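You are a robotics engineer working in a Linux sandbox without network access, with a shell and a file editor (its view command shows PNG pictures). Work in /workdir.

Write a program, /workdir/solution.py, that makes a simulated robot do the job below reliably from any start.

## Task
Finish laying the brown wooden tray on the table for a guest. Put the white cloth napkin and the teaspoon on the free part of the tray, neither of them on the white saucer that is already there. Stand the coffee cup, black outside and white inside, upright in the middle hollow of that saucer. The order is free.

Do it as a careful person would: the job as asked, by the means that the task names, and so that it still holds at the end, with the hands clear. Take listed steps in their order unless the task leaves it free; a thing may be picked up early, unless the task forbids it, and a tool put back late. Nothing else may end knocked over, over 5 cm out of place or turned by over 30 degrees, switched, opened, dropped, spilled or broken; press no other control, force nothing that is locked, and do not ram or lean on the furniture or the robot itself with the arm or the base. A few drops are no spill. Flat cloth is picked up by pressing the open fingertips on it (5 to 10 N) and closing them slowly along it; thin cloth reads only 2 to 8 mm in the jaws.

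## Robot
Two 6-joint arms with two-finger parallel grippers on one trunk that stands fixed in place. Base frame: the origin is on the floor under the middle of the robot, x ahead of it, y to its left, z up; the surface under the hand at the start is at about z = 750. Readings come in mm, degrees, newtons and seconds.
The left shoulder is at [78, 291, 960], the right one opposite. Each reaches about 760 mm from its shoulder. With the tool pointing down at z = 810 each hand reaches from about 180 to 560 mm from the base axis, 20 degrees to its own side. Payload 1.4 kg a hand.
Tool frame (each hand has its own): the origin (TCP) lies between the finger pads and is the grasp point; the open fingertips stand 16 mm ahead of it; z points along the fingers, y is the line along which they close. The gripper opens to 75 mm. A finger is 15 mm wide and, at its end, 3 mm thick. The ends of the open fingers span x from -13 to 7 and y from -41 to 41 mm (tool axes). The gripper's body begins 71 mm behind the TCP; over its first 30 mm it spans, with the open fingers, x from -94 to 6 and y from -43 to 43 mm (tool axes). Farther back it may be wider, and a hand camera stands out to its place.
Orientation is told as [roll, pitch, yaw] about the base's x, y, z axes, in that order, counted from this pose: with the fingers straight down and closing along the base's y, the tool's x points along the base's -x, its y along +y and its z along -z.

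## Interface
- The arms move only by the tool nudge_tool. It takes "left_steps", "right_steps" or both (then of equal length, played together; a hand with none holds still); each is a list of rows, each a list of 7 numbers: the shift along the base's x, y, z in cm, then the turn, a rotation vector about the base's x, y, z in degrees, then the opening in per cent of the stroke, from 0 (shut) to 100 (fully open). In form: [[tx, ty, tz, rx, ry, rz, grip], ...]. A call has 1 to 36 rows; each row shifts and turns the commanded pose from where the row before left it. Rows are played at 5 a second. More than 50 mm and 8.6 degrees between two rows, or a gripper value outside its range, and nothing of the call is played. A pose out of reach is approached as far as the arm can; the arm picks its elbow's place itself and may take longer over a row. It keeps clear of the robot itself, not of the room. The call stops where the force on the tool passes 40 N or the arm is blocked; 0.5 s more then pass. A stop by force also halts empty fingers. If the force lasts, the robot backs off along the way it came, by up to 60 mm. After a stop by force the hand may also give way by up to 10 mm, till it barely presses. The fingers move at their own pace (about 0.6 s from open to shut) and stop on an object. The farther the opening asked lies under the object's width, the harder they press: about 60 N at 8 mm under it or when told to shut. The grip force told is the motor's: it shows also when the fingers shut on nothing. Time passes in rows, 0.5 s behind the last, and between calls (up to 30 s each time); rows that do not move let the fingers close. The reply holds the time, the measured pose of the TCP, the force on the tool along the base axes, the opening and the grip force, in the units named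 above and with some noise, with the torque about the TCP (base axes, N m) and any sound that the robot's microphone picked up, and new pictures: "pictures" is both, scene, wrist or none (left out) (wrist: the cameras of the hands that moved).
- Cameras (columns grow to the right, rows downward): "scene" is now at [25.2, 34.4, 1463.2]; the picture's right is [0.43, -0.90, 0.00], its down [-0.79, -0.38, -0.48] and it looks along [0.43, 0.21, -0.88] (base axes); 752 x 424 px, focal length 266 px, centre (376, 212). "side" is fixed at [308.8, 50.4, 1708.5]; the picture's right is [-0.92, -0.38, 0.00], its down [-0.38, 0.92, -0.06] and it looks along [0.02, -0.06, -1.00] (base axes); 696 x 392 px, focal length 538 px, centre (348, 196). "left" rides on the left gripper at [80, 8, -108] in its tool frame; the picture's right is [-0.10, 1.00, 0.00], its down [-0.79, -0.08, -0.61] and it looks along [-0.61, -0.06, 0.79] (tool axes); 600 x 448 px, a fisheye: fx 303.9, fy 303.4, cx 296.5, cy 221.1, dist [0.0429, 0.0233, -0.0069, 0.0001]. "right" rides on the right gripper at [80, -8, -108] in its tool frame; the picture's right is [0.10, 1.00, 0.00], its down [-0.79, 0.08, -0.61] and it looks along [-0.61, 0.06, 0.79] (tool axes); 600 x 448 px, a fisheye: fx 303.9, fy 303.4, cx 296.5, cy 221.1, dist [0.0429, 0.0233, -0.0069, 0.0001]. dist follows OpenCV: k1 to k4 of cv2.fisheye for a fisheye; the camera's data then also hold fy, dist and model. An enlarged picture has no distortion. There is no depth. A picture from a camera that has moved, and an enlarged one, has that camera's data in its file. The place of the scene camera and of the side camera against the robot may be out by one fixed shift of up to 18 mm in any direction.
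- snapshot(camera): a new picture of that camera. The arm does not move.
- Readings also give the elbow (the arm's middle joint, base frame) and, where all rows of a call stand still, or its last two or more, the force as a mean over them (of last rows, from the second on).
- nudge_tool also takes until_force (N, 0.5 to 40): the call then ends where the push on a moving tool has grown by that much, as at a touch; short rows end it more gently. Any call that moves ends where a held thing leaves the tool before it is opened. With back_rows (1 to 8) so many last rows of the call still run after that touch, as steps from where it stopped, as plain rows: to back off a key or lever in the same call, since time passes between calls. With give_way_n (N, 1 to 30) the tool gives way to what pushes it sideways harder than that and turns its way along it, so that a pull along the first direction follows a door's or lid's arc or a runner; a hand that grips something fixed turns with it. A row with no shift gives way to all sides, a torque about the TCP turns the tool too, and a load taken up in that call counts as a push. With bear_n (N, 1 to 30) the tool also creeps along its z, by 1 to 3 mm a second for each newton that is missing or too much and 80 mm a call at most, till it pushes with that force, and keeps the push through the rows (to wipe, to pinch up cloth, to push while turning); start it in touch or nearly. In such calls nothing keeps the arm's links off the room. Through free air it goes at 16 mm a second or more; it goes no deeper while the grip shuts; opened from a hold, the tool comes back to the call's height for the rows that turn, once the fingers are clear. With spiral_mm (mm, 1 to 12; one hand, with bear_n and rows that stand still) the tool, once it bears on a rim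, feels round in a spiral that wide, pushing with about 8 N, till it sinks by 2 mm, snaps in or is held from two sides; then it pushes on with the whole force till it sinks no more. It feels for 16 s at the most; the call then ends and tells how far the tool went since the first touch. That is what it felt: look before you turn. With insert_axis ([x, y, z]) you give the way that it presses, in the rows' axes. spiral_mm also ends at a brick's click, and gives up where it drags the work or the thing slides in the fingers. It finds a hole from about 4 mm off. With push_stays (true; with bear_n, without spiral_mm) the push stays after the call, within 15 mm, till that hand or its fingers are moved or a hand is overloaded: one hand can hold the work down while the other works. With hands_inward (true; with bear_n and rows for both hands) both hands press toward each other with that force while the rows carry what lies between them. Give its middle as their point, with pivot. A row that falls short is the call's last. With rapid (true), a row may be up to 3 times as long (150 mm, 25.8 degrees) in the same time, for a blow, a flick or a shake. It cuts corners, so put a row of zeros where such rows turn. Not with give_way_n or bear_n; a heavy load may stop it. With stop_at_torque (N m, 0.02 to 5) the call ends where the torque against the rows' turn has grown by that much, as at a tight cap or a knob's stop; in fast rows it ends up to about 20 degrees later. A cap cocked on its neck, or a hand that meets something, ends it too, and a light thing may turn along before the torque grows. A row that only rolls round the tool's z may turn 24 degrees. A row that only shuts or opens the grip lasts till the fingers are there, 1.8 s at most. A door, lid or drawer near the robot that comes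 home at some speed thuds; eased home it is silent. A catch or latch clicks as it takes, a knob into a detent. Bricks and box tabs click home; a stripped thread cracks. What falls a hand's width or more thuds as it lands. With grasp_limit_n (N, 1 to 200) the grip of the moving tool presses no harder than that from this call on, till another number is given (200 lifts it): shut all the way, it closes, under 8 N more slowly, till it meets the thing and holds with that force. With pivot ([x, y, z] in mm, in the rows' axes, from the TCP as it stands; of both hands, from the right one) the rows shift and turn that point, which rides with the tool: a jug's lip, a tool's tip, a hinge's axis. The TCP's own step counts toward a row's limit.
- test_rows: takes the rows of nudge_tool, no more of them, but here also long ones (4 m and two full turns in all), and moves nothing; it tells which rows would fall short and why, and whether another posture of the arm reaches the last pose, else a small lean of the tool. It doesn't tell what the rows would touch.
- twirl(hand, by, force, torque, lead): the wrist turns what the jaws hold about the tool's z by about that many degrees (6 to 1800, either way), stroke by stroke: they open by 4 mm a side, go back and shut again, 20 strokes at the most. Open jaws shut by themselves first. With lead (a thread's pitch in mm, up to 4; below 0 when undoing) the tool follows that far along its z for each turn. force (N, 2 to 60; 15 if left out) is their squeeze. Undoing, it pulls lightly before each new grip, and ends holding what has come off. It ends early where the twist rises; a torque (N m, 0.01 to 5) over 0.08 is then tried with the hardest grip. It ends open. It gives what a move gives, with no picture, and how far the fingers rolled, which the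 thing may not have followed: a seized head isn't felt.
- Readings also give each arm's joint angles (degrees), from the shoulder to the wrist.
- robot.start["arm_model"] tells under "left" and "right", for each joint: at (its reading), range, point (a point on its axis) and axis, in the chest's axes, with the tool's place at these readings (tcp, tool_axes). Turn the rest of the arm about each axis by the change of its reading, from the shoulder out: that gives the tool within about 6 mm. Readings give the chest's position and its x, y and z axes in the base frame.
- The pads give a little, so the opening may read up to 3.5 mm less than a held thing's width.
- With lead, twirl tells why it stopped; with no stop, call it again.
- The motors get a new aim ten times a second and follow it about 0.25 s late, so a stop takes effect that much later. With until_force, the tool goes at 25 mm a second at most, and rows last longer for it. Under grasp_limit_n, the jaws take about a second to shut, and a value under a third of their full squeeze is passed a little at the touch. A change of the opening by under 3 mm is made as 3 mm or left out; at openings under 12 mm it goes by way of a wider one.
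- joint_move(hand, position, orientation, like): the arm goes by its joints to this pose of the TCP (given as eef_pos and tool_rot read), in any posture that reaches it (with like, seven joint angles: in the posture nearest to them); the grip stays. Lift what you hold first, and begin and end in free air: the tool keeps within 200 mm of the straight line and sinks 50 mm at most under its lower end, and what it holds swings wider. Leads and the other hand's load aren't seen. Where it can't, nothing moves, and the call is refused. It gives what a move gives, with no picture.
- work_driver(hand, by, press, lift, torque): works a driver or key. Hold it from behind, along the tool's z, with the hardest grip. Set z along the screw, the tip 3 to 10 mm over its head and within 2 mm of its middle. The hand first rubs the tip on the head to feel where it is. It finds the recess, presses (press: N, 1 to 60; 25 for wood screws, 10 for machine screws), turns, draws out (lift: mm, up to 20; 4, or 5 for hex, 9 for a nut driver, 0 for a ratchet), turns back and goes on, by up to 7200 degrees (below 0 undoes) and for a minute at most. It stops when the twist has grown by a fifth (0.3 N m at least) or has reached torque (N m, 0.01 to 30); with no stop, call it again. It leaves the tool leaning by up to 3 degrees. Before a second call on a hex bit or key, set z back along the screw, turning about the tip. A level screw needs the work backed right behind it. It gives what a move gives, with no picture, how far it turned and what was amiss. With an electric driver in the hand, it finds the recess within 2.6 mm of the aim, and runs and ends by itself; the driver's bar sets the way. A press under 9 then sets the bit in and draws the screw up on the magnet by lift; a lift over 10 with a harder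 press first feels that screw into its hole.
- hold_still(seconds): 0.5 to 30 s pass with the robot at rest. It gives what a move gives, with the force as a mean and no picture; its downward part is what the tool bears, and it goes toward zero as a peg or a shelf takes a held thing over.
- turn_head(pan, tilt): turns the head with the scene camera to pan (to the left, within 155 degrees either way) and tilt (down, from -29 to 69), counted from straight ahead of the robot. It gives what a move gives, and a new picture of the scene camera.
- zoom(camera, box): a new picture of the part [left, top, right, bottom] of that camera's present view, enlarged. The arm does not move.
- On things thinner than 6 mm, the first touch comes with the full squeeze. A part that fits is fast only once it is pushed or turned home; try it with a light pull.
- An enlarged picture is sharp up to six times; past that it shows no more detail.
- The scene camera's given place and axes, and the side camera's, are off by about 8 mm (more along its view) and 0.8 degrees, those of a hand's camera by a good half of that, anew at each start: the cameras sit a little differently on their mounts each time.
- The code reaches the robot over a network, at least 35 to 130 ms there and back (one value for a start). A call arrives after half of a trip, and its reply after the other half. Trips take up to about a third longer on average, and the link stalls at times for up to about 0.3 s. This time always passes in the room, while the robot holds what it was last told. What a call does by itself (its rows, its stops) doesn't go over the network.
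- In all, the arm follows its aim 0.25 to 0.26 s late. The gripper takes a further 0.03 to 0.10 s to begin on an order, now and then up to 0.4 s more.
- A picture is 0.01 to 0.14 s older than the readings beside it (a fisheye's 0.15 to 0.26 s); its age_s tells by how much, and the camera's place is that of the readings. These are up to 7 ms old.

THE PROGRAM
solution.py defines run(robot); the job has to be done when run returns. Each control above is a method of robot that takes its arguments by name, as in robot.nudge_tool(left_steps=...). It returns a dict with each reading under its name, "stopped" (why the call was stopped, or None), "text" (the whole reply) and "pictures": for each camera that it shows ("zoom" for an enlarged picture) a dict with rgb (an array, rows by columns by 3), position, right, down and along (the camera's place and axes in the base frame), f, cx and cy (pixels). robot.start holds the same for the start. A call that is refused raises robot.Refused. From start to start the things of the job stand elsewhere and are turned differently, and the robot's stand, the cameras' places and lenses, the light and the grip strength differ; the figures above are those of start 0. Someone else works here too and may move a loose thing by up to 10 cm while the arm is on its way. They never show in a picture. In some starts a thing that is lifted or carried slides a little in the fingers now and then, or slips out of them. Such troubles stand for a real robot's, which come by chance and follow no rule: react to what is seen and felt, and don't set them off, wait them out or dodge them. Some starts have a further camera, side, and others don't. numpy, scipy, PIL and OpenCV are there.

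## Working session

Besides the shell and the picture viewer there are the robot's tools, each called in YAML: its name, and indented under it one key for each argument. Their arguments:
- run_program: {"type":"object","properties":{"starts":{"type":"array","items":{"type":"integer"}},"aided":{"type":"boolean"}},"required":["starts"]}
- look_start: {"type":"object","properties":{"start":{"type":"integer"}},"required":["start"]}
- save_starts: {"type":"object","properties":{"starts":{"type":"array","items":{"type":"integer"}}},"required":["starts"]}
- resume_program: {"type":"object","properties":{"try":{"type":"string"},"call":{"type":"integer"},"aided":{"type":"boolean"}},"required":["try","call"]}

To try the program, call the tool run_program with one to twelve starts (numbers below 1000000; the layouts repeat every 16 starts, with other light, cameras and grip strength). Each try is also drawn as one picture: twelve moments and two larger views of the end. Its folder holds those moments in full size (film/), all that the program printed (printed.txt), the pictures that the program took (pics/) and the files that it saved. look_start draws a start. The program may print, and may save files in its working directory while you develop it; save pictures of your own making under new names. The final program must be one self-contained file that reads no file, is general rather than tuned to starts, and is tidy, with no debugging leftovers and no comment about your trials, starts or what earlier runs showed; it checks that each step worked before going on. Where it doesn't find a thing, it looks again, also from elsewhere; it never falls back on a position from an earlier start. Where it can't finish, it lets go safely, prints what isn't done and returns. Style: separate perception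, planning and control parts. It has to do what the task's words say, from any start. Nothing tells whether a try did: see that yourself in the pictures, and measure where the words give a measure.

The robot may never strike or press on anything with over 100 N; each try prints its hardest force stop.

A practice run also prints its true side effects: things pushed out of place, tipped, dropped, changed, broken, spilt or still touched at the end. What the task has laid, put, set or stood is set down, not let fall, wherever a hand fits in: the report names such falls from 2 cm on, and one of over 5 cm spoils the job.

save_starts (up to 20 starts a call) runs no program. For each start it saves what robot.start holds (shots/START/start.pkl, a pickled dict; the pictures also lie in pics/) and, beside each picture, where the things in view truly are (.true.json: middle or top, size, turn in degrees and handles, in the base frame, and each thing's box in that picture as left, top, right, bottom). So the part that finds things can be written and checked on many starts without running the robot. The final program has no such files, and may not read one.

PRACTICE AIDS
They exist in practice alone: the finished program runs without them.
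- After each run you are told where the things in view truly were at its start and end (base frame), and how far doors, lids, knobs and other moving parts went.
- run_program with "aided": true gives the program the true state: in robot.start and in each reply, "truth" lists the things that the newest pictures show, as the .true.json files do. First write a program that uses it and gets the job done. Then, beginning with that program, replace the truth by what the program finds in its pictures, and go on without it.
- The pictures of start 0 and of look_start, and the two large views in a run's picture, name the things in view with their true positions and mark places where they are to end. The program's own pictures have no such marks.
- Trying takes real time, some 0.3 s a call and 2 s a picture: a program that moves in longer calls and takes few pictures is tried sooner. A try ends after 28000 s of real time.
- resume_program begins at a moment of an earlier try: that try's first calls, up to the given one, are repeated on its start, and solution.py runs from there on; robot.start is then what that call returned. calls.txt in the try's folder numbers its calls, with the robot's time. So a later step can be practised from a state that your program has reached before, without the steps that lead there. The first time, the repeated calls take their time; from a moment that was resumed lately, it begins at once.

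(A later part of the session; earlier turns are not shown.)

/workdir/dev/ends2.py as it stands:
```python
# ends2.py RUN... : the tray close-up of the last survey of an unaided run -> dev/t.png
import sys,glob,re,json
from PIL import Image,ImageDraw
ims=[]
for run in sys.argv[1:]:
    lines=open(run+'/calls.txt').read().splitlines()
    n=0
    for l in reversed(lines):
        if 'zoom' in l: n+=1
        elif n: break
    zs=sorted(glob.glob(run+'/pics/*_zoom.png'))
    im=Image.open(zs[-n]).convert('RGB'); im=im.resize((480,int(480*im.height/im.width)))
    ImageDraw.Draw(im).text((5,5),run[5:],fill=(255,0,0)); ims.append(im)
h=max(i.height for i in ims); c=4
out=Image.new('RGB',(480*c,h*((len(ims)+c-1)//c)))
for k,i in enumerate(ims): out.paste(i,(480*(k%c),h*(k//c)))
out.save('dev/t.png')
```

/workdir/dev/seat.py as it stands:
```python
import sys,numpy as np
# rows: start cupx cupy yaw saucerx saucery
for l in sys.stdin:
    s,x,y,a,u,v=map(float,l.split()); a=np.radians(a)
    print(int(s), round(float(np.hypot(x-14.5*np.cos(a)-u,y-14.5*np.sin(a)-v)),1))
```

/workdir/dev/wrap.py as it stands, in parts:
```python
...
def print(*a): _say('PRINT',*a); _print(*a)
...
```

run_program:
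  starts: [2012,2013,2014,2015,2017,2020,2025,2028,2029,2030,2031,2036]

```text
start 2012: the program ran to its end; ended at 240 s after 145 calls; force stops 0; side effects: none; picture: runs/031_start2012/film.png
truly, at the start (base frame, mm): cloth napkin middle [357.0, -14.0, 752.0], its own corners [[366.0, 65.0, 751.0], [351.0, 58.0, 753.0], [357.0, 57.0, 753.0], [361.0, 59.0, 755.0]], 28% lying open; tray top [518.0, -96.0, 754.0], turned -134.0 degrees; teaspoon middle [454.0, 219.0, 757.0], turned -138.0 degrees; coffee cup middle [627.0, 278.0, 784.0], turned 117.0 degrees; saucer top [576.0, -65.0, 761.0], turned -135.0 degrees; wooden tray middle [518.0, -96.0, 757.0], turned -134.0 degrees; saucer middle [576.0, -65.0, 765.0], turned -135.0 degrees
truly, at the end (base frame, mm): cloth napkin middle [480.0, -174.0, 758.0], its own corners [[489.0, -96.0, 755.0], [473.0, -103.0, 757.0], [478.0, -106.0, 757.0], [484.0, -103.0, 760.0]], 27% lying open; tray top [518.0, -96.0, 754.0], turned -134.0 degrees; teaspoon middle [422.0, -88.0, 761.0], turned -133.0 degrees; coffee cup middle [566.0, -53.0, 796.0], turned 126.0 degrees; saucer top [576.0, -66.0, 761.0], turned -135.0 degrees
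The tray is laid.

start 2013: the program ran to its end; ended at 287 s after 178 calls; force stops 0; side effects: none; picture: runs/031_start2013/film.png
truly, at the start (base frame, mm): cloth napkin middle [322.0, 22.0, 752.0], its own corners [[330.0, 100.0, 751.0], [316.0, 94.0, 753.0], [322.0, 92.0, 753.0], [325.0, 94.0, 755.0]], 28% lying open; tray top [483.0, -61.0, 754.0], turned -134.0 degrees; teaspoon middle [403.0, 134.0, 757.0], turned -45.0 degrees; coffee cup middle [605.0, 291.0, 784.0], turned 125.0 degrees; saucer top [540.0, -30.0, 761.0], turned -135.0 degrees; wooden tray middle [483.0, -61.0, 757.0], turned -134.0 degrees; saucer middle [540.0, -30.0, 765.0], turned -135.0 degrees
truly, at the end (base frame, mm): cloth napkin middle [453.0, -135.0, 758.0], its own corners [[512.0, -158.0, 754.0], [513.0, -141.0, 754.0], [521.0, -131.0, 768.0], [520.0, -137.0, 773.0]], 25% lying open; tray top [483.0, -61.0, 754.0], turned -134.0 degrees; teaspoon middle [391.0, -47.0, 761.0], turned -131.0 degrees; coffee cup middle [527.0, -22.0, 796.0], turned 149.0 degrees; saucer top [541.0, -30.0, 761.0], turned -135.0 degrees
The cup: the hand doesn't see it where the head did. Looking again.
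The tray is laid.

start 2014: the program ran to its end; ended at 245 s after 155 calls; force stops 0; side effects: none; picture: runs/031_start2014/film.png
truly, at the start (base frame, mm): cloth napkin middle [393.0, -49.0, 752.0], its own corners [[401.0, 29.0, 751.0], [387.0, 23.0, 753.0], [392.0, 21.0, 753.0], [396.0, 24.0, 755.0]], 28% lying open; tray top [554.0, -132.0, 754.0], turned -134.0 degrees; teaspoon middle [474.0, 64.0, 757.0], turned -45.0 degrees; coffee cup middle [555.0, 154.0, 784.0], turned 31.0 degrees; saucer top [611.0, -101.0, 761.0], turned -135.0 degrees; wooden tray middle [554.0, -132.0, 757.0], turned -134.0 degrees; saucer middle [611.0, -101.0, 765.0], turned -135.0 degrees
truly, at the end (base frame, mm): cloth napkin middle [509.0, -217.0, 760.0], its own corners [[511.0, -142.0, 755.0], [494.0, -151.0, 757.0], [498.0, -154.0, 757.0], [501.0, -150.0, 758.0]], 25% lying open; tray top [554.0, -132.0, 754.0], turned -134.0 degrees; teaspoon middle [458.0, -125.0, 761.0], turned 48.0 degrees; coffee cup middle [621.0, -93.0, 796.0], turned 35.0 degrees; saucer top [611.0, -101.0, 761.0], turned -135.0 degrees
The spoon: the hand doesn't see it where the head did. Looking again.
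The tray is laid.

start 2015: the program ran to its end; ended at 224 s after 134 calls; force stops 0; side effects: none; picture: runs/031_start2015/film.png
truly, at the start (base frame, mm): cloth napkin middle [357.0, -14.0, 752.0], its own corners [[366.0, 65.0, 751.0], [351.0, 58.0, 753.0], [357.0, 57.0, 753.0], [361.0, 59.0, 755.0]], 28% lying open; tray top [518.0, -96.0, 754.0], turned -134.0 degrees; teaspoon middle [400.0, 102.0, 757.0], turned -32.0 degrees; coffee cup middle [639.0, 263.0, 784.0], turned -71.0 degrees; saucer top [576.0, -66.0, 761.0], turned -135.0 degrees; wooden tray middle [518.0, -96.0, 757.0], turned -134.0 degrees; saucer middle [576.0, -66.0, 765.0], turned -135.0 degrees
truly, at the end (base frame, mm): cloth napkin middle [476.0, -181.0, 759.0], its own corners [[482.0, -104.0, 755.0], [466.0, -111.0, 757.0], [469.0, -113.0, 758.0], [470.0, -113.0, 759.0]], 26% lying open; tray top [518.0, -96.0, 754.0], turned -134.0 degrees; teaspoon middle [423.0, -89.0, 761.0], turned 43.0 degrees; coffee cup middle [576.0, -81.0, 796.0], turned -87.0 degrees; saucer top [576.0, -66.0, 761.0], turned -135.0 degrees
The tray is laid.

start 2017: the program ran to its end; ended at 355 s after 226 calls; force stops 0; side effects: none; picture: runs/031_start2017/film.png
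truly, at the start (base frame, mm): cloth napkin middle [393.0, -49.0, 752.0], its own corners [[401.0, 29.0, 751.0], [387.0, 23.0, 753.0], [392.0, 21.0, 753.0], [396.0, 24.0, 755.0]], 28% lying open; tray top [554.0, -132.0, 754.0], turned -134.0 degrees; teaspoon middle [444.0, 85.0, 757.0], turned 111.0 degrees; coffee cup middle [690.0, 153.0, 784.0], turned 97.0 degrees; saucer top [611.0, -101.0, 761.0], turned -135.0 degrees; wooden tray middle [554.0, -132.0, 757.0], turned -134.0 degrees; saucer middle [611.0, -101.0, 765.0], turned -135.0 degrees
truly, at the end (base frame, mm): cloth napkin middle [517.0, -208.0, 757.0], its own corners [[524.0, -131.0, 756.0], [512.0, -135.0, 758.0], [515.0, -138.0, 759.0], [517.0, -138.0, 761.0]], 27% lying open; tray top [554.0, -131.0, 754.0], turned -134.0 degrees; teaspoon middle [464.0, -125.0, 761.0], turned 44.0 degrees; coffee cup middle [613.0, -86.0, 796.0], turned 84.0 degrees; saucer top [611.0, -101.0, 761.0], turned -135.0 degrees
The tray is laid.

start 2020: the program ran to its end; ended at 218 s after 135 calls; force stops 0; side effects: none; picture: runs/031_start2020/film.png
truly, at the start (base frame, mm): cloth napkin middle [393.0, 22.0, 752.0], its own corners [[401.0, 100.0, 751.0], [387.0, 94.0, 753.0], [392.0, 92.0, 753.0], [396.0, 94.0, 755.0]], 28% lying open; tray top [554.0, -61.0, 754.0], turned -134.0 degrees; teaspoon middle [462.0, 201.0, 757.0], turned -156.0 degrees; coffee cup middle [666.0, 335.0, 784.0], turned -12.0 degrees; saucer top [611.0, -30.0, 761.0], turned -135.0 degrees; wooden tray middle [554.0, -61.0, 757.0], turned -134.0 degrees; saucer middle [611.0, -30.0, 765.0], turned -135.0 degrees
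truly, at the end (base frame, mm): cloth napkin middle [514.0, -138.0, 759.0], its own corners [[516.0, -62.0, 755.0], [501.0, -70.0, 757.0], [506.0, -72.0, 757.0], [510.0, -68.0, 759.0]], 26% lying open; tray top [554.0, -61.0, 754.0], turned -134.0 degrees; teaspoon middle [460.0, -54.0, 761.0], turned -136.0 degrees; coffee cup middle [623.0, -38.0, 796.0], turned -29.0 degrees; saucer top [611.0, -30.0, 761.0], turned -135.0 degrees
The tray is laid.

start 2025: the program ran to its end; ended at 294 s after 199 calls; force stops 0; side effects: none; picture: runs/031_start2025/film.png
truly, at the start (base frame, mm): cloth napkin middle [393.0, 22.0, 752.0], its own corners [[401.0, 100.0, 751.0], [387.0, 94.0, 753.0], [392.0, 92.0, 753.0], [396.0, 94.0, 755.0]], 28% lying open; tray top [554.0, -61.0, 754.0], turned -134.0 degrees; teaspoon middle [443.0, 140.0, 757.0], turned -21.0 degrees; coffee cup middle [645.0, 294.0, 784.0], turned 95.0 degrees; saucer top [611.0, -30.0, 761.0], turned -135.0 degrees; wooden tray middle [554.0, -61.0, 757.0], turned -134.0 degrees; saucer middle [611.0, -30.0, 765.0], turned -135.0 degrees
truly, at the end (base frame, mm): cloth napkin middle [509.0, -143.0, 760.0], its own corners [[514.0, -67.0, 755.0], [497.0, -75.0, 757.0], [499.0, -79.0, 757.0], [504.0, -75.0, 758.0]], 26% lying open; tray top [554.0, -61.0, 754.0], turned -134.0 degrees; teaspoon middle [457.0, -58.0, 761.0], turned 45.0 degrees; coffee cup middle [624.0, -25.0, 796.0], turned 16.0 degrees; saucer top [611.0, -30.0, 761.0], turned -135.0 degrees
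The tray is laid.

start 2028: the program ran to its end; ended at 337 s after 214 calls; force stops 0; side effects: none; picture: runs/031_start2028/film.png
truly, at the start (base frame, mm): cloth napkin middle [357.0, -14.0, 752.0], its own corners [[366.0, 65.0, 751.0], [351.0, 58.0, 753.0], [357.0, 57.0, 753.0], [361.0, 59.0, 755.0]], 28% lying open; tray top [518.0, -96.0, 754.0], turned -134.0 degrees; teaspoon middle [454.0, 219.0, 757.0], turned -138.0 degrees; coffee cup middle [627.0, 277.0, 784.0], turned 117.0 degrees; saucer top [576.0, -66.0, 761.0], turned -135.0 degrees; wooden tray middle [518.0, -96.0, 757.0], turned -134.0 degrees; saucer middle [576.0, -66.0, 765.0], turned -135.0 degrees
truly, at the end (base frame, mm): cloth napkin middle [478.0, -177.0, 760.0], its own corners [[487.0, -100.0, 755.0], [472.0, -107.0, 757.0], [475.0, -111.0, 758.0], [470.0, -111.0, 759.0]], 25% lying open; tray top [518.0, -96.0, 754.0], turned -134.0 degrees; teaspoon middle [426.0, -91.0, 761.0], turned -134.0 degrees; coffee cup middle [571.0, -51.0, 796.0], turned 100.0 degrees; saucer top [576.0, -66.0, 761.0], turned -135.0 degrees
The cup: the hand doesn't see it where the head did. Looking again.
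The tray is laid.

start 2029: the program ran to its end; ended at 276 s after 182 calls; force stops 0; side effects: none; picture: runs/031_start2029/film.png
truly, at the start (base frame, mm): cloth napkin middle [322.0, 22.0, 752.0], its own corners [[330.0, 100.0, 751.0], [316.0, 94.0, 753.0], [322.0, 92.0, 753.0], [325.0, 94.0, 755.0]], 28% lying open; tray top [483.0, -61.0, 754.0], turned -134.0 degrees; teaspoon middle [403.0, 134.0, 757.0], turned -45.0 degrees; coffee cup middle [605.0, 291.0, 784.0], turned 125.0 degrees; saucer top [540.0, -30.0, 761.0], turned -135.0 degrees; wooden tray middle [483.0, -61.0, 757.0], turned -134.0 degrees; saucer middle [540.0, -30.0, 765.0], turned -135.0 degrees
truly, at the end (base frame, mm): cloth napkin middle [441.0, -142.0, 759.0], its own corners [[505.0, -161.0, 754.0], [509.0, -141.0, 756.0], [510.0, -141.0, 758.0], [513.0, -144.0, 759.0]], 25% lying open; tray top [483.0, -61.0, 754.0], turned -134.0 degrees; teaspoon middle [394.0, -50.0, 761.0], turned -133.0 degrees; coffee cup middle [535.0, -15.0, 796.0], turned 116.0 degrees; saucer top [540.0, -30.0, 761.0], turned -135.0 degrees
The tray is laid.

start 2030: the program ran to its end; ended at 274 s after 151 calls; force stops 0; side effects: none; picture: runs/031_start2030/film.png
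truly, at the start (base frame, mm): cloth napkin middle [393.0, -49.0, 752.0], its own corners [[401.0, 30.0, 751.0], [387.0, 23.0, 753.0], [392.0, 21.0, 753.0], [396.0, 24.0, 755.0]], 28% lying open; tray top [554.0, -131.0, 754.0], turned -134.0 degrees; teaspoon middle [474.0, 64.0, 757.0], turned -45.0 degrees; coffee cup middle [555.0, 154.0, 784.0], turned 32.0 degrees; saucer top [611.0, -101.0, 761.0], turned -135.0 degrees; wooden tray middle [554.0, -131.0, 757.0], turned -134.0 degrees; saucer middle [611.0, -101.0, 765.0], turned -135.0 degrees
truly, at the end (base frame, mm): cloth napkin middle [516.0, -209.0, 758.0], its own corners [[525.0, -131.0, 757.0], [509.0, -139.0, 757.0], [514.0, -140.0, 757.0], [517.0, -137.0, 761.0]], 26% lying open; tray top [554.0, -131.0, 754.0], turned -134.0 degrees; teaspoon middle [460.0, -129.0, 761.0], turned 42.0 degrees; coffee cup middle [620.0, -89.0, 796.0], turned 51.0 degrees; saucer top [611.0, -101.0, 761.0], turned -135.0 degrees
The spoon: the hand doesn't see it where the head did. Looking again.
The tray is laid.

start 2031: the program ran to its end; ended at 367 s after 221 calls; force stops 0; side effects: none; picture: runs/031_start2031/film.png
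truly, at the start (base frame, mm): cloth napkin middle [357.0, -14.0, 752.0], its own corners [[366.0, 65.0, 751.0], [351.0, 58.0, 753.0], [357.0, 57.0, 753.0], [361.0, 59.0, 755.0]], 28% lying open; tray top [518.0, -96.0, 754.0], turned -134.0 degrees; teaspoon middle [400.0, 102.0, 757.0], turned -32.0 degrees; coffee cup middle [639.0, 263.0, 784.0], turned -71.0 degrees; saucer top [576.0, -66.0, 761.0], turned -135.0 degrees; wooden tray middle [518.0, -96.0, 757.0], turned -134.0 degrees; saucer middle [576.0, -66.0, 765.0], turned -135.0 degrees
truly, at the end (base frame, mm): cloth napkin middle [477.0, -177.0, 762.0], its own corners [[468.0, -114.0, 755.0], [466.0, -112.0, 756.0], [474.0, -110.0, 757.0], [480.0, -107.0, 757.0]], 23% lying open; tray top [518.0, -96.0, 754.0], turned -134.0 degrees; teaspoon middle [425.0, -91.0, 761.0], turned 48.0 degrees; coffee cup middle [574.0, -81.0, 796.0], turned -85.0 degrees; saucer top [576.0, -66.0, 761.0], turned -135.0 degrees
The napkin: the hand's way leads out of its reach. Looking again.
The spoon: the hand doesn't see it where the head did. Looking again.
The spoon: stopped in row 11 (right hand): the held thing left the tool; the commanded pose is now the measured one. Looking again.
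The cup: it has slid in the fingers. Looking again.
The tray is laid.

start 2036: the program ran to its end; ended at 249 s after 169 calls; force stops 0; side effects: none; picture: runs/031_start2036/film.png
truly, at the start (base frame, mm): cloth napkin middle [393.0, 22.0, 752.0], its own corners [[401.0, 100.0, 751.0], [387.0, 94.0, 753.0], [392.0, 92.0, 753.0], [396.0, 94.0, 755.0]], 28% lying open; tray top [554.0, -61.0, 754.0], turned -134.0 degrees; teaspoon middle [462.0, 201.0, 757.0], turned -156.0 degrees; coffee cup middle [666.0, 335.0, 784.0], turned -12.0 degrees; saucer top [611.0, -30.0, 761.0], turned -135.0 degrees; wooden tray middle [554.0, -61.0, 757.0], turned -134.0 degrees; saucer middle [611.0, -30.0, 765.0], turned -135.0 degrees
truly, at the end (base frame, mm): cloth napkin middle [518.0, -139.0, 764.0], its own corners [[515.0, -73.0, 755.0], [498.0, -80.0, 756.0], [503.0, -82.0, 757.0], [508.0, -77.0, 757.0]], 20% lying open; tray top [554.0, -61.0, 754.0], turned -134.0 degrees; teaspoon middle [465.0, -55.0, 761.0], turned -136.0 degrees; coffee cup middle [624.0, -38.0, 796.0], turned -28.0 degrees; saucer top [611.0, -30.0, 761.0], turned -135.0 degrees
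The spoon: the hand doesn't see it where the head did. Looking again.
The tray is laid.
```

```bash
cd /workdir && python3 dev/seat.py <<'EOF'
2012 566 -53 126 576 -66
2013 527 -22 149 541 -30
2014 621 -93 35 611 -101
2015 576 -81 -87 576 -66
2017 613 -86 84 611 -101
2020 623 -38 -29 611 -30
2025 624 -25 16 611 -30
2028 571 -51 100 576 -66
2029 535 -15 116 540 -30
2030 620 -89 51 611 -101
2031 574 -81 -85 576 -66
2036 624 -38 -28 611 -30
EOF
python3 dev/ends2.py runs/031_start20*
```

```text
2012 1.9
2013 1.7
2014 1.9
2015 0.9
2017 0.8
2020 1.2
2025 1.4
2028 2.6
2029 2.4
2030 0.7
2031 3.3
2036 1.2
```

View /workdir/dev/t.png

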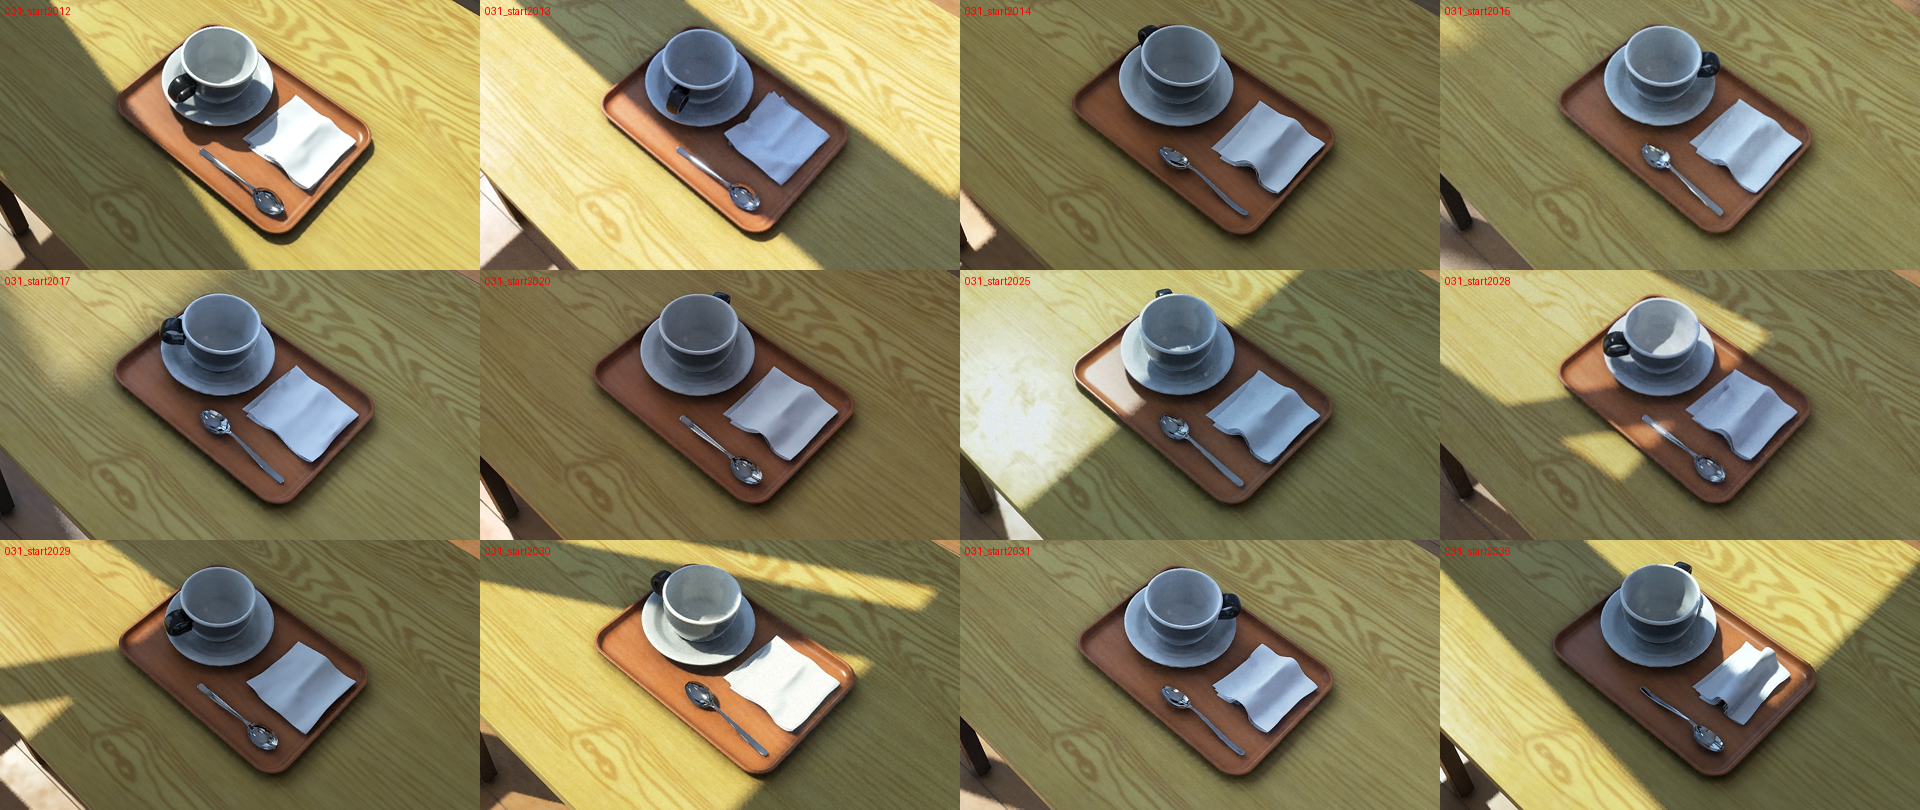

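```bash
cd /workdir && python3 - <<'EOF'
import glob
from PIL import Image
ims=[]
for run in ['runs/031_start2013','runs/031_start2036']:
    zs=sorted(glob.glob(run+'/pics/*_zoom.png'))
    ims.append(Image.open(zs[-1]).convert('RGB'))
    print(zs[-1], ims[-1].size)
w=sum(i.width for i in ims); h=max(i.height for i in ims)
o=Image.new('RGB',(w,h)); x=0
for i in ims: o.paste(i,(x,0)); x+=i.width
o.save('dev/t2.png')
EOF
```

```text
runs/031_start2013/pics/210_zoom.png (752, 424)
runs/031_start2036/pics/198_zoom.png (752, 424)
```

View /workdir/dev/t2.png

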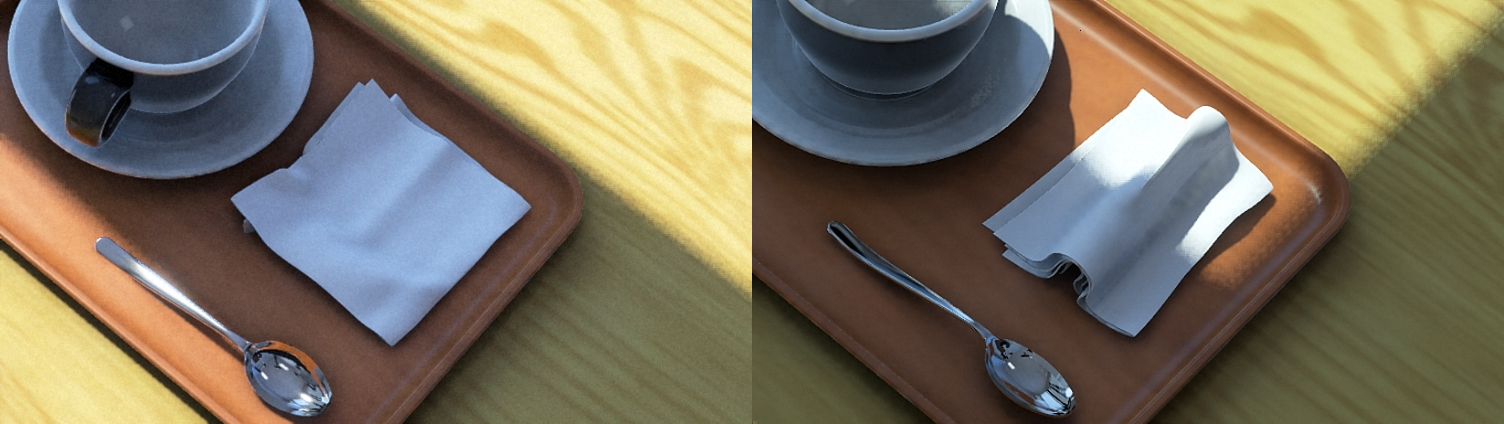

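View /workdir/runs/031_start2013/film.png

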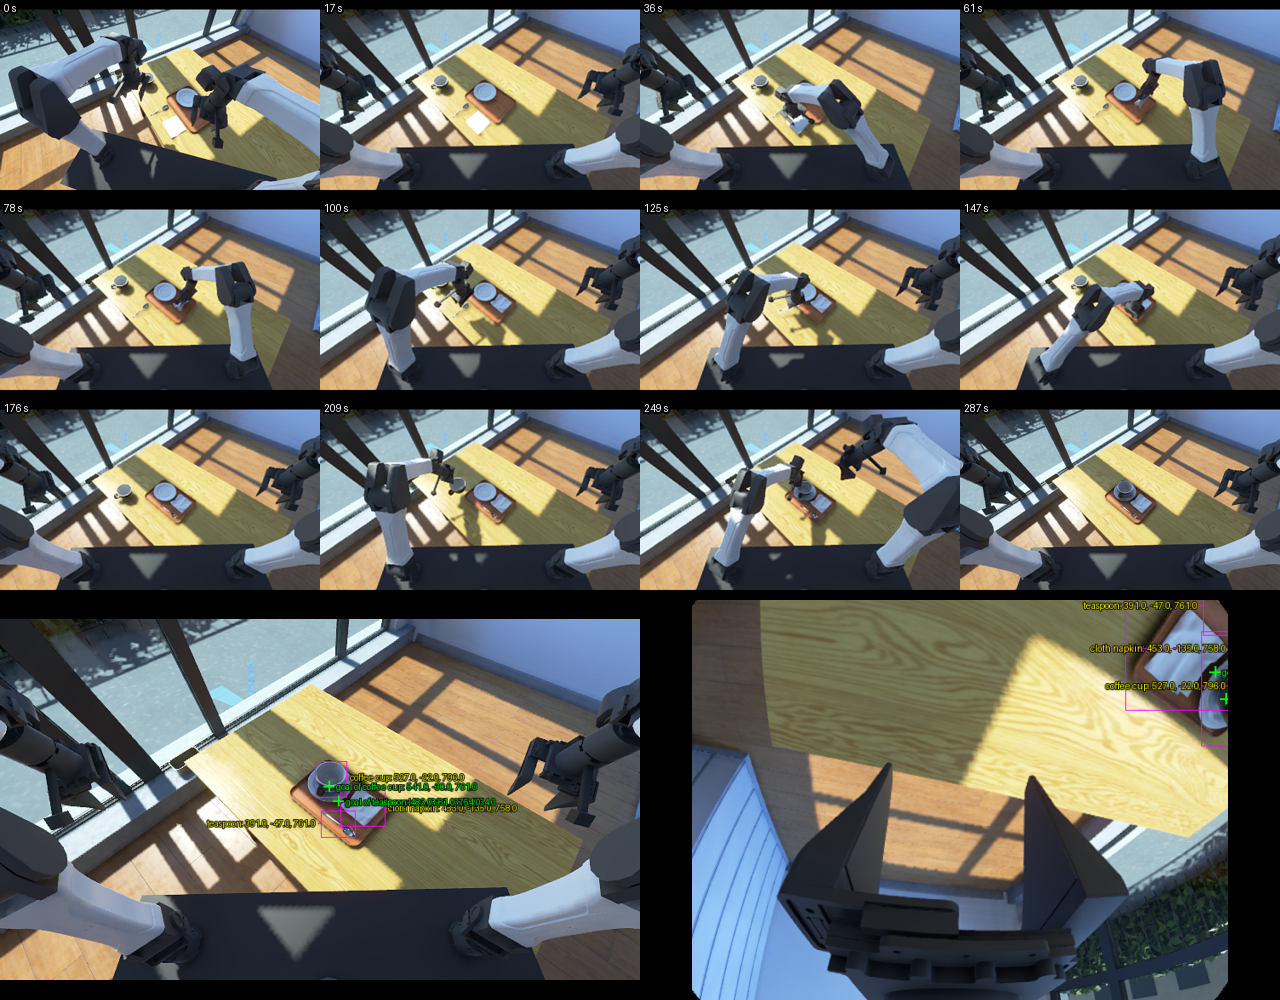

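run_program:
  starts: [3008,3026,3043,3061,3078,3095,3112,3130,3147,3161,3185,3214]

```text
start 3008: the program ran to its end; ended at 299 s after 184 calls; force stops 0; side effects: none; picture: runs/032_start3008/film.png
truly, at the start (base frame, mm): cloth napkin middle [287.0, -14.0, 752.0], its own corners [[295.0, 65.0, 751.0], [281.0, 58.0, 753.0], [286.0, 57.0, 753.0], [290.0, 59.0, 755.0]], 28% lying open; tray top [448.0, -96.0, 754.0], turned -134.0 degrees; teaspoon middle [278.0, 87.0, 757.0], turned 39.0 degrees; coffee cup middle [544.0, 245.0, 784.0], turned 5.0 degrees; saucer top [505.0, -66.0, 761.0], turned -135.0 degrees; wooden tray middle [448.0, -96.0, 757.0], turned -134.0 degrees; saucer middle [505.0, -66.0, 765.0], turned -135.0 degrees
truly, at the end (base frame, mm): cloth napkin middle [405.0, -173.0, 759.0], its own corners [[473.0, -181.0, 756.0], [469.0, -170.0, 758.0], [475.0, -170.0, 759.0], [478.0, -173.0, 761.0]], 26% lying open; tray top [448.0, -97.0, 754.0], turned -134.0 degrees; teaspoon middle [355.0, -89.0, 761.0], turned 48.0 degrees; coffee cup middle [518.0, -60.0, 796.0], turned 16.0 degrees; saucer top [506.0, -66.0, 761.0], turned -135.0 degrees
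The spoon: the hand doesn't see it where the head did. Looking again.
The spoon: stopped in row 7 (right hand): the held thing left the tool; the commanded pose is now the measured one. Looking again.
The tray is laid.

start 3026: the program ran to its end; ended at 265 s after 154 calls; force stops 0; side effects: none; picture: runs/032_start3026/film.png
truly, at the start (base frame, mm): cloth napkin middle [322.0, -49.0, 752.0], its own corners [[330.0, 29.0, 751.0], [316.0, 23.0, 753.0], [322.0, 21.0, 753.0], [325.0, 24.0, 755.0]], 28% lying open; tray top [483.0, -132.0, 754.0], turned -134.0 degrees; teaspoon middle [372.0, 83.0, 757.0], turned 132.0 degrees; coffee cup middle [586.0, 173.0, 784.0], turned 84.0 degrees; saucer top [540.0, -101.0, 761.0], turned -135.0 degrees; wooden tray middle [483.0, -132.0, 757.0], turned -134.0 degrees; saucer middle [540.0, -101.0, 765.0], turned -135.0 degrees
truly, at the end (base frame, mm): cloth napkin middle [446.0, -208.0, 757.0], its own corners [[455.0, -129.0, 755.0], [437.0, -138.0, 757.0], [441.0, -140.0, 758.0], [445.0, -138.0, 761.0]], 27% lying open; tray top [483.0, -132.0, 754.0], turned -134.0 degrees; teaspoon middle [390.0, -125.0, 761.0], turned -135.0 degrees; coffee cup middle [536.0, -87.0, 796.0], turned 102.0 degrees; saucer top [541.0, -101.0, 761.0], turned -135.0 degrees
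The cup: the hand doesn't see it where the head did. Looking again.
The tray is laid.

start 3043: the program ran to its end; ended at 217 s after 130 calls; force stops 0; side effects: none; picture: runs/032_start3043/film.png
truly, at the start (base frame, mm): cloth napkin middle [357.0, -84.0, 752.0], its own corners [[366.0, -6.0, 751.0], [351.0, -12.0, 753.0], [357.0, -14.0, 753.0], [361.0, -12.0, 755.0]], 28% lying open; tray top [518.0, -167.0, 754.0], turned -134.0 degrees; teaspoon middle [307.0, -4.0, 757.0], turned -128.0 degrees; coffee cup middle [532.0, 114.0, 784.0], turned 35.0 degrees; saucer top [576.0, -136.0, 761.0], turned -135.0 degrees; wooden tray middle [518.0, -167.0, 757.0], turned -134.0 degrees; saucer middle [576.0, -136.0, 765.0], turned -135.0 degrees
truly, at the end (base frame, mm): cloth napkin middle [473.0, -247.0, 758.0], its own corners [[482.0, -168.0, 755.0], [462.0, -178.0, 758.0], [469.0, -179.0, 758.0], [474.0, -176.0, 761.0]], 28% lying open; tray top [518.0, -167.0, 754.0], turned -134.0 degrees; teaspoon middle [425.0, -159.0, 761.0], turned -134.0 degrees; coffee cup middle [585.0, -128.0, 796.0], turned 40.0 degrees; saucer top [576.0, -136.0, 761.0], turned -135.0 degrees; wooden tray middle [518.0, -167.0, 757.0], turned -134.0 degrees
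The tray is laid.

start 3061: the program ran to its end; ended at 266 s after 161 calls; force stops 0; side effects: none; picture: runs/032_start3061/film.png
truly, at the start (base frame, mm): cloth napkin middle [322.0, 22.0, 752.0], its own corners [[330.0, 100.0, 751.0], [316.0, 94.0, 753.0], [322.0, 92.0, 753.0], [325.0, 94.0, 755.0]], 28% lying open; tray top [483.0, -61.0, 754.0], turned -134.0 degrees; teaspoon middle [403.0, 134.0, 757.0], turned -45.0 degrees; coffee cup middle [652.0, 164.0, 784.0], turned -28.0 degrees; saucer top [540.0, -30.0, 761.0], turned -135.0 degrees; wooden tray middle [483.0, -61.0, 757.0], turned -134.0 degrees; saucer middle [540.0, -30.0, 765.0], turned -135.0 degrees
truly, at the end (base frame, mm): cloth napkin middle [433.0, -149.0, 760.0], its own corners [[505.0, -160.0, 755.0], [500.0, -142.0, 755.0], [500.0, -144.0, 756.0], [503.0, -148.0, 757.0]], 24% lying open; tray top [483.0, -61.0, 754.0], turned -134.0 degrees; teaspoon middle [388.0, -52.0, 761.0], turned -135.0 degrees; coffee cup middle [548.0, -41.0, 796.0], turned -52.0 degrees; saucer top [540.0, -30.0, 761.0], turned -135.0 degrees
The tray is laid.

start 3078: the program ran to its end; ended at 234 s after 141 calls; force stops 0; side effects: none; picture: runs/032_start3078/film.png
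truly, at the start (base frame, mm): cloth napkin middle [357.0, -14.0, 752.0], its own corners [[366.0, 65.0, 751.0], [351.0, 58.0, 753.0], [357.0, 57.0, 753.0], [361.0, 59.0, 755.0]], 28% lying open; tray top [518.0, -96.0, 754.0], turned -134.0 degrees; teaspoon middle [395.0, 110.0, 757.0], turned -33.0 degrees; coffee cup middle [662.0, 158.0, 784.0], turned 67.0 degrees; saucer top [576.0, -65.0, 761.0], turned -135.0 degrees; wooden tray middle [518.0, -96.0, 757.0], turned -134.0 degrees; saucer middle [576.0, -65.0, 765.0], turned -135.0 degrees
truly, at the end (base frame, mm): cloth napkin middle [474.0, -180.0, 759.0], its own corners [[481.0, -104.0, 757.0], [465.0, -111.0, 757.0], [468.0, -113.0, 757.0], [473.0, -109.0, 759.0]], 25% lying open; tray top [518.0, -96.0, 754.0], turned -134.0 degrees; teaspoon middle [424.0, -92.0, 761.0], turned 43.0 degrees; coffee cup middle [589.0, -64.0, 796.0], turned 4.0 degrees; saucer top [576.0, -66.0, 761.0], turned -135.0 degrees
The tray is laid.

start 3095: the program ran to its end; ended at 225 s after 139 calls; force stops 0; side effects: none; picture: runs/032_start3095/film.png
truly, at the start (base frame, mm): cloth napkin middle [357.0, -14.0, 752.0], its own corners [[366.0, 65.0, 751.0], [351.0, 58.0, 753.0], [357.0, 57.0, 753.0], [361.0, 59.0, 755.0]], 28% lying open; tray top [518.0, -96.0, 754.0], turned -134.0 degrees; teaspoon middle [393.0, 78.0, 757.0], turned 129.0 degrees; coffee cup middle [584.0, 265.0, 784.0], turned -128.0 degrees; saucer top [576.0, -66.0, 761.0], turned -135.0 degrees; wooden tray middle [518.0, -96.0, 757.0], turned -134.0 degrees; saucer middle [576.0, -66.0, 765.0], turned -135.0 degrees
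truly, at the end (base frame, mm): cloth napkin middle [472.0, -180.0, 762.0], its own corners [[474.0, -115.0, 755.0], [468.0, -115.0, 757.0], [470.0, -119.0, 757.0], [473.0, -119.0, 758.0]], 21% lying open; tray top [518.0, -96.0, 754.0], turned -134.0 degrees; teaspoon middle [424.0, -91.0, 761.0], turned -136.0 degrees; coffee cup middle [564.0, -76.0, 796.0], turned -133.0 degrees; saucer top [576.0, -66.0, 761.0], turned -135.0 degrees
The tray is laid.

start 3112: the program ran to its end; ended at 233 s after 133 calls; force stops 0; side effects: none; picture: runs/032_start3112/film.png
truly, at the start (base frame, mm): cloth napkin middle [393.0, 22.0, 752.0], its own corners [[401.0, 100.0, 751.0], [387.0, 94.0, 753.0], [392.0, 92.0, 753.0], [396.0, 94.0, 755.0]], 28% lying open; tray top [554.0, -61.0, 754.0], turned -134.0 degrees; teaspoon middle [443.0, 136.0, 757.0], turned -45.0 degrees; coffee cup middle [652.0, 217.0, 784.0], turned 131.0 degrees; saucer top [611.0, -30.0, 761.0], turned -135.0 degrees; wooden tray middle [554.0, -61.0, 757.0], turned -134.0 degrees; saucer middle [611.0, -30.0, 765.0], turned -135.0 degrees
truly, at the end (base frame, mm): cloth napkin middle [511.0, -141.0, 759.0], its own corners [[519.0, -61.0, 755.0], [501.0, -70.0, 757.0], [505.0, -74.0, 758.0], [507.0, -72.0, 759.0]], 27% lying open; tray top [553.0, -61.0, 754.0], turned -134.0 degrees; teaspoon middle [458.0, -55.0, 761.0], turned 44.0 degrees; coffee cup middle [601.0, -21.0, 796.0], turned 129.0 degrees; saucer top [611.0, -30.0, 761.0], turned -135.0 degrees
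The tray is laid.

start 3130: the program ran to its end; ended at 329 s after 194 calls; force stops 0; side effects: none; picture: runs/032_start3130/film.png
truly, at the start (base frame, mm): cloth napkin middle [357.0, -14.0, 752.0], its own corners [[366.0, 65.0, 751.0], [351.0, 58.0, 753.0], [357.0, 57.0, 753.0], [361.0, 59.0, 755.0]], 28% lying open; tray top [518.0, -96.0, 754.0], turned -134.0 degrees; teaspoon middle [407.0, 100.0, 757.0], turned 155.0 degrees; coffee cup middle [556.0, 212.0, 784.0], turned -23.0 degrees; saucer top [576.0, -66.0, 761.0], turned -135.0 degrees; wooden tray middle [518.0, -96.0, 757.0], turned -134.0 degrees; saucer middle [576.0, -66.0, 765.0], turned -135.0 degrees
truly, at the end (base frame, mm): cloth napkin middle [466.0, -184.0, 764.0], its own corners [[529.0, -210.0, 755.0], [529.0, -192.0, 757.0], [529.0, -190.0, 757.0], [530.0, -193.0, 758.0]], 22% lying open; tray top [519.0, -96.0, 754.0], turned -134.0 degrees; teaspoon middle [426.0, -91.0, 761.0], turned -135.0 degrees; coffee cup middle [587.0, -72.0, 796.0], turned -28.0 degrees; saucer top [576.0, -65.0, 761.0], turned -135.0 degrees
The spoon: the hand doesn't see it where the head did. Looking again.
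The tray is laid.

start 3147: the program ran to its end; ended at 299 s after 189 calls; force stops 0; side effects: none; picture: runs/032_start3147/film.png
truly, at the start (base frame, mm): cloth napkin middle [322.0, 22.0, 752.0], its own corners [[330.0, 100.0, 751.0], [316.0, 94.0, 753.0], [322.0, 92.0, 753.0], [325.0, 94.0, 755.0]], 28% lying open; tray top [483.0, -61.0, 754.0], turned -134.0 degrees; teaspoon middle [346.0, 170.0, 757.0], turned 44.0 degrees; coffee cup middle [561.0, 325.0, 784.0], turned 130.0 degrees; saucer top [540.0, -30.0, 761.0], turned -135.0 degrees; wooden tray middle [483.0, -61.0, 757.0], turned -134.0 degrees; saucer middle [540.0, -30.0, 765.0], turned -135.0 degrees
truly, at the end (base frame, mm): cloth napkin middle [450.0, -134.0, 760.0], its own corners [[513.0, -151.0, 754.0], [508.0, -136.0, 755.0], [520.0, -127.0, 763.0], [517.0, -135.0, 771.0]], 25% lying open; tray top [484.0, -61.0, 754.0], turned -134.0 degrees; teaspoon middle [384.0, -54.0, 761.0], turned 42.0 degrees; coffee cup middle [529.0, -20.0, 796.0], turned 137.0 degrees; saucer top [541.0, -30.0, 761.0], turned -135.0 degrees
The spoon: the hand doesn't see it where the head did. Looking again.
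The cup: stopped in row 8 (left hand): the held thing left the tool; the commanded pose is now the measured one. Looking again.
The tray is laid.

start 3161: the program ran to its end; ended at 256 s after 173 calls; force stops 0; side effects: none; picture: runs/032_start3161/film.png
truly, at the start (base frame, mm): cloth napkin middle [393.0, 22.0, 752.0], its own corners [[401.0, 100.0, 751.0], [387.0, 94.0, 753.0], [392.0, 92.0, 753.0], [396.0, 94.0, 755.0]], 28% lying open; tray top [554.0, -61.0, 754.0], turned -134.0 degrees; teaspoon middle [443.0, 140.0, 757.0], turned -21.0 degrees; coffee cup middle [645.0, 294.0, 784.0], turned 95.0 degrees; saucer top [611.0, -30.0, 761.0], turned -135.0 degrees; wooden tray middle [554.0, -61.0, 757.0], turned -134.0 degrees; saucer middle [611.0, -30.0, 765.0], turned -135.0 degrees
truly, at the end (base frame, mm): cloth napkin middle [507.0, -149.0, 760.0], its own corners [[508.0, -72.0, 755.0], [492.0, -82.0, 757.0], [497.0, -85.0, 757.0], [501.0, -82.0, 758.0]], 25% lying open; tray top [554.0, -61.0, 754.0], turned -134.0 degrees; teaspoon middle [456.0, -53.0, 761.0], turned 42.0 degrees; coffee cup middle [622.0, -22.0, 796.0], turned 34.0 degrees; saucer top [611.0, -30.0, 761.0], turned -135.0 degrees
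The spoon: the hand doesn't see it where the head did. Looking again.
The tray is laid.

start 3185: the program ran to its end; ended at 292 s after 179 calls; force stops 0; side effects: none; picture: runs/032_start3185/film.png
truly, at the start (base frame, mm): cloth napkin middle [393.0, -49.0, 752.0], its own corners [[401.0, 30.0, 751.0], [387.0, 23.0, 753.0], [392.0, 21.0, 753.0], [396.0, 24.0, 755.0]], 28% lying open; tray top [554.0, -131.0, 754.0], turned -134.0 degrees; teaspoon middle [444.0, 85.0, 757.0], turned 111.0 degrees; coffee cup middle [690.0, 153.0, 784.0], turned 97.0 degrees; saucer top [611.0, -101.0, 761.0], turned -135.0 degrees; wooden tray middle [554.0, -131.0, 757.0], turned -134.0 degrees; saucer middle [611.0, -101.0, 765.0], turned -135.0 degrees
truly, at the end (base frame, mm): cloth napkin middle [516.0, -211.0, 760.0], its own corners [[515.0, -140.0, 755.0], [505.0, -144.0, 758.0], [511.0, -147.0, 758.0], [512.0, -142.0, 760.0]], 24% lying open; tray top [554.0, -131.0, 754.0], turned -134.0 degrees; teaspoon middle [465.0, -126.0, 761.0], turned 45.0 degrees; coffee cup middle [607.0, -88.0, 796.0], turned 98.0 degrees; saucer top [611.0, -101.0, 761.0], turned -135.0 degrees
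The tray is laid.

start 3214: the program ran to its end; ended at 236 s after 138 calls; force stops 0; side effects: none; picture: runs/032_start3214/film.png
truly, at the start (base frame, mm): cloth napkin middle [393.0, -49.0, 752.0], its own corners [[401.0, 29.0, 751.0], [387.0, 23.0, 753.0], [392.0, 21.0, 753.0], [396.0, 24.0, 755.0]], 28% lying open; tray top [554.0, -132.0, 754.0], turned -134.0 degrees; teaspoon middle [474.0, 64.0, 757.0], turned -45.0 degrees; coffee cup middle [555.0, 154.0, 784.0], turned 31.0 degrees; saucer top [611.0, -101.0, 761.0], turned -135.0 degrees; wooden tray middle [554.0, -132.0, 757.0], turned -134.0 degrees; saucer middle [611.0, -101.0, 765.0], turned -135.0 degrees
truly, at the end (base frame, mm): cloth napkin middle [512.0, -212.0, 758.0], its own corners [[520.0, -133.0, 755.0], [503.0, -142.0, 757.0], [507.0, -143.0, 758.0], [510.0, -141.0, 761.0]], 28% lying open; tray top [554.0, -131.0, 754.0], turned -134.0 degrees; teaspoon middle [464.0, -120.0, 761.0], turned -131.0 degrees; coffee cup middle [619.0, -91.0, 796.0], turned 49.0 degrees; saucer top [611.0, -101.0, 761.0], turned -135.0 degrees
The tray is laid.
```

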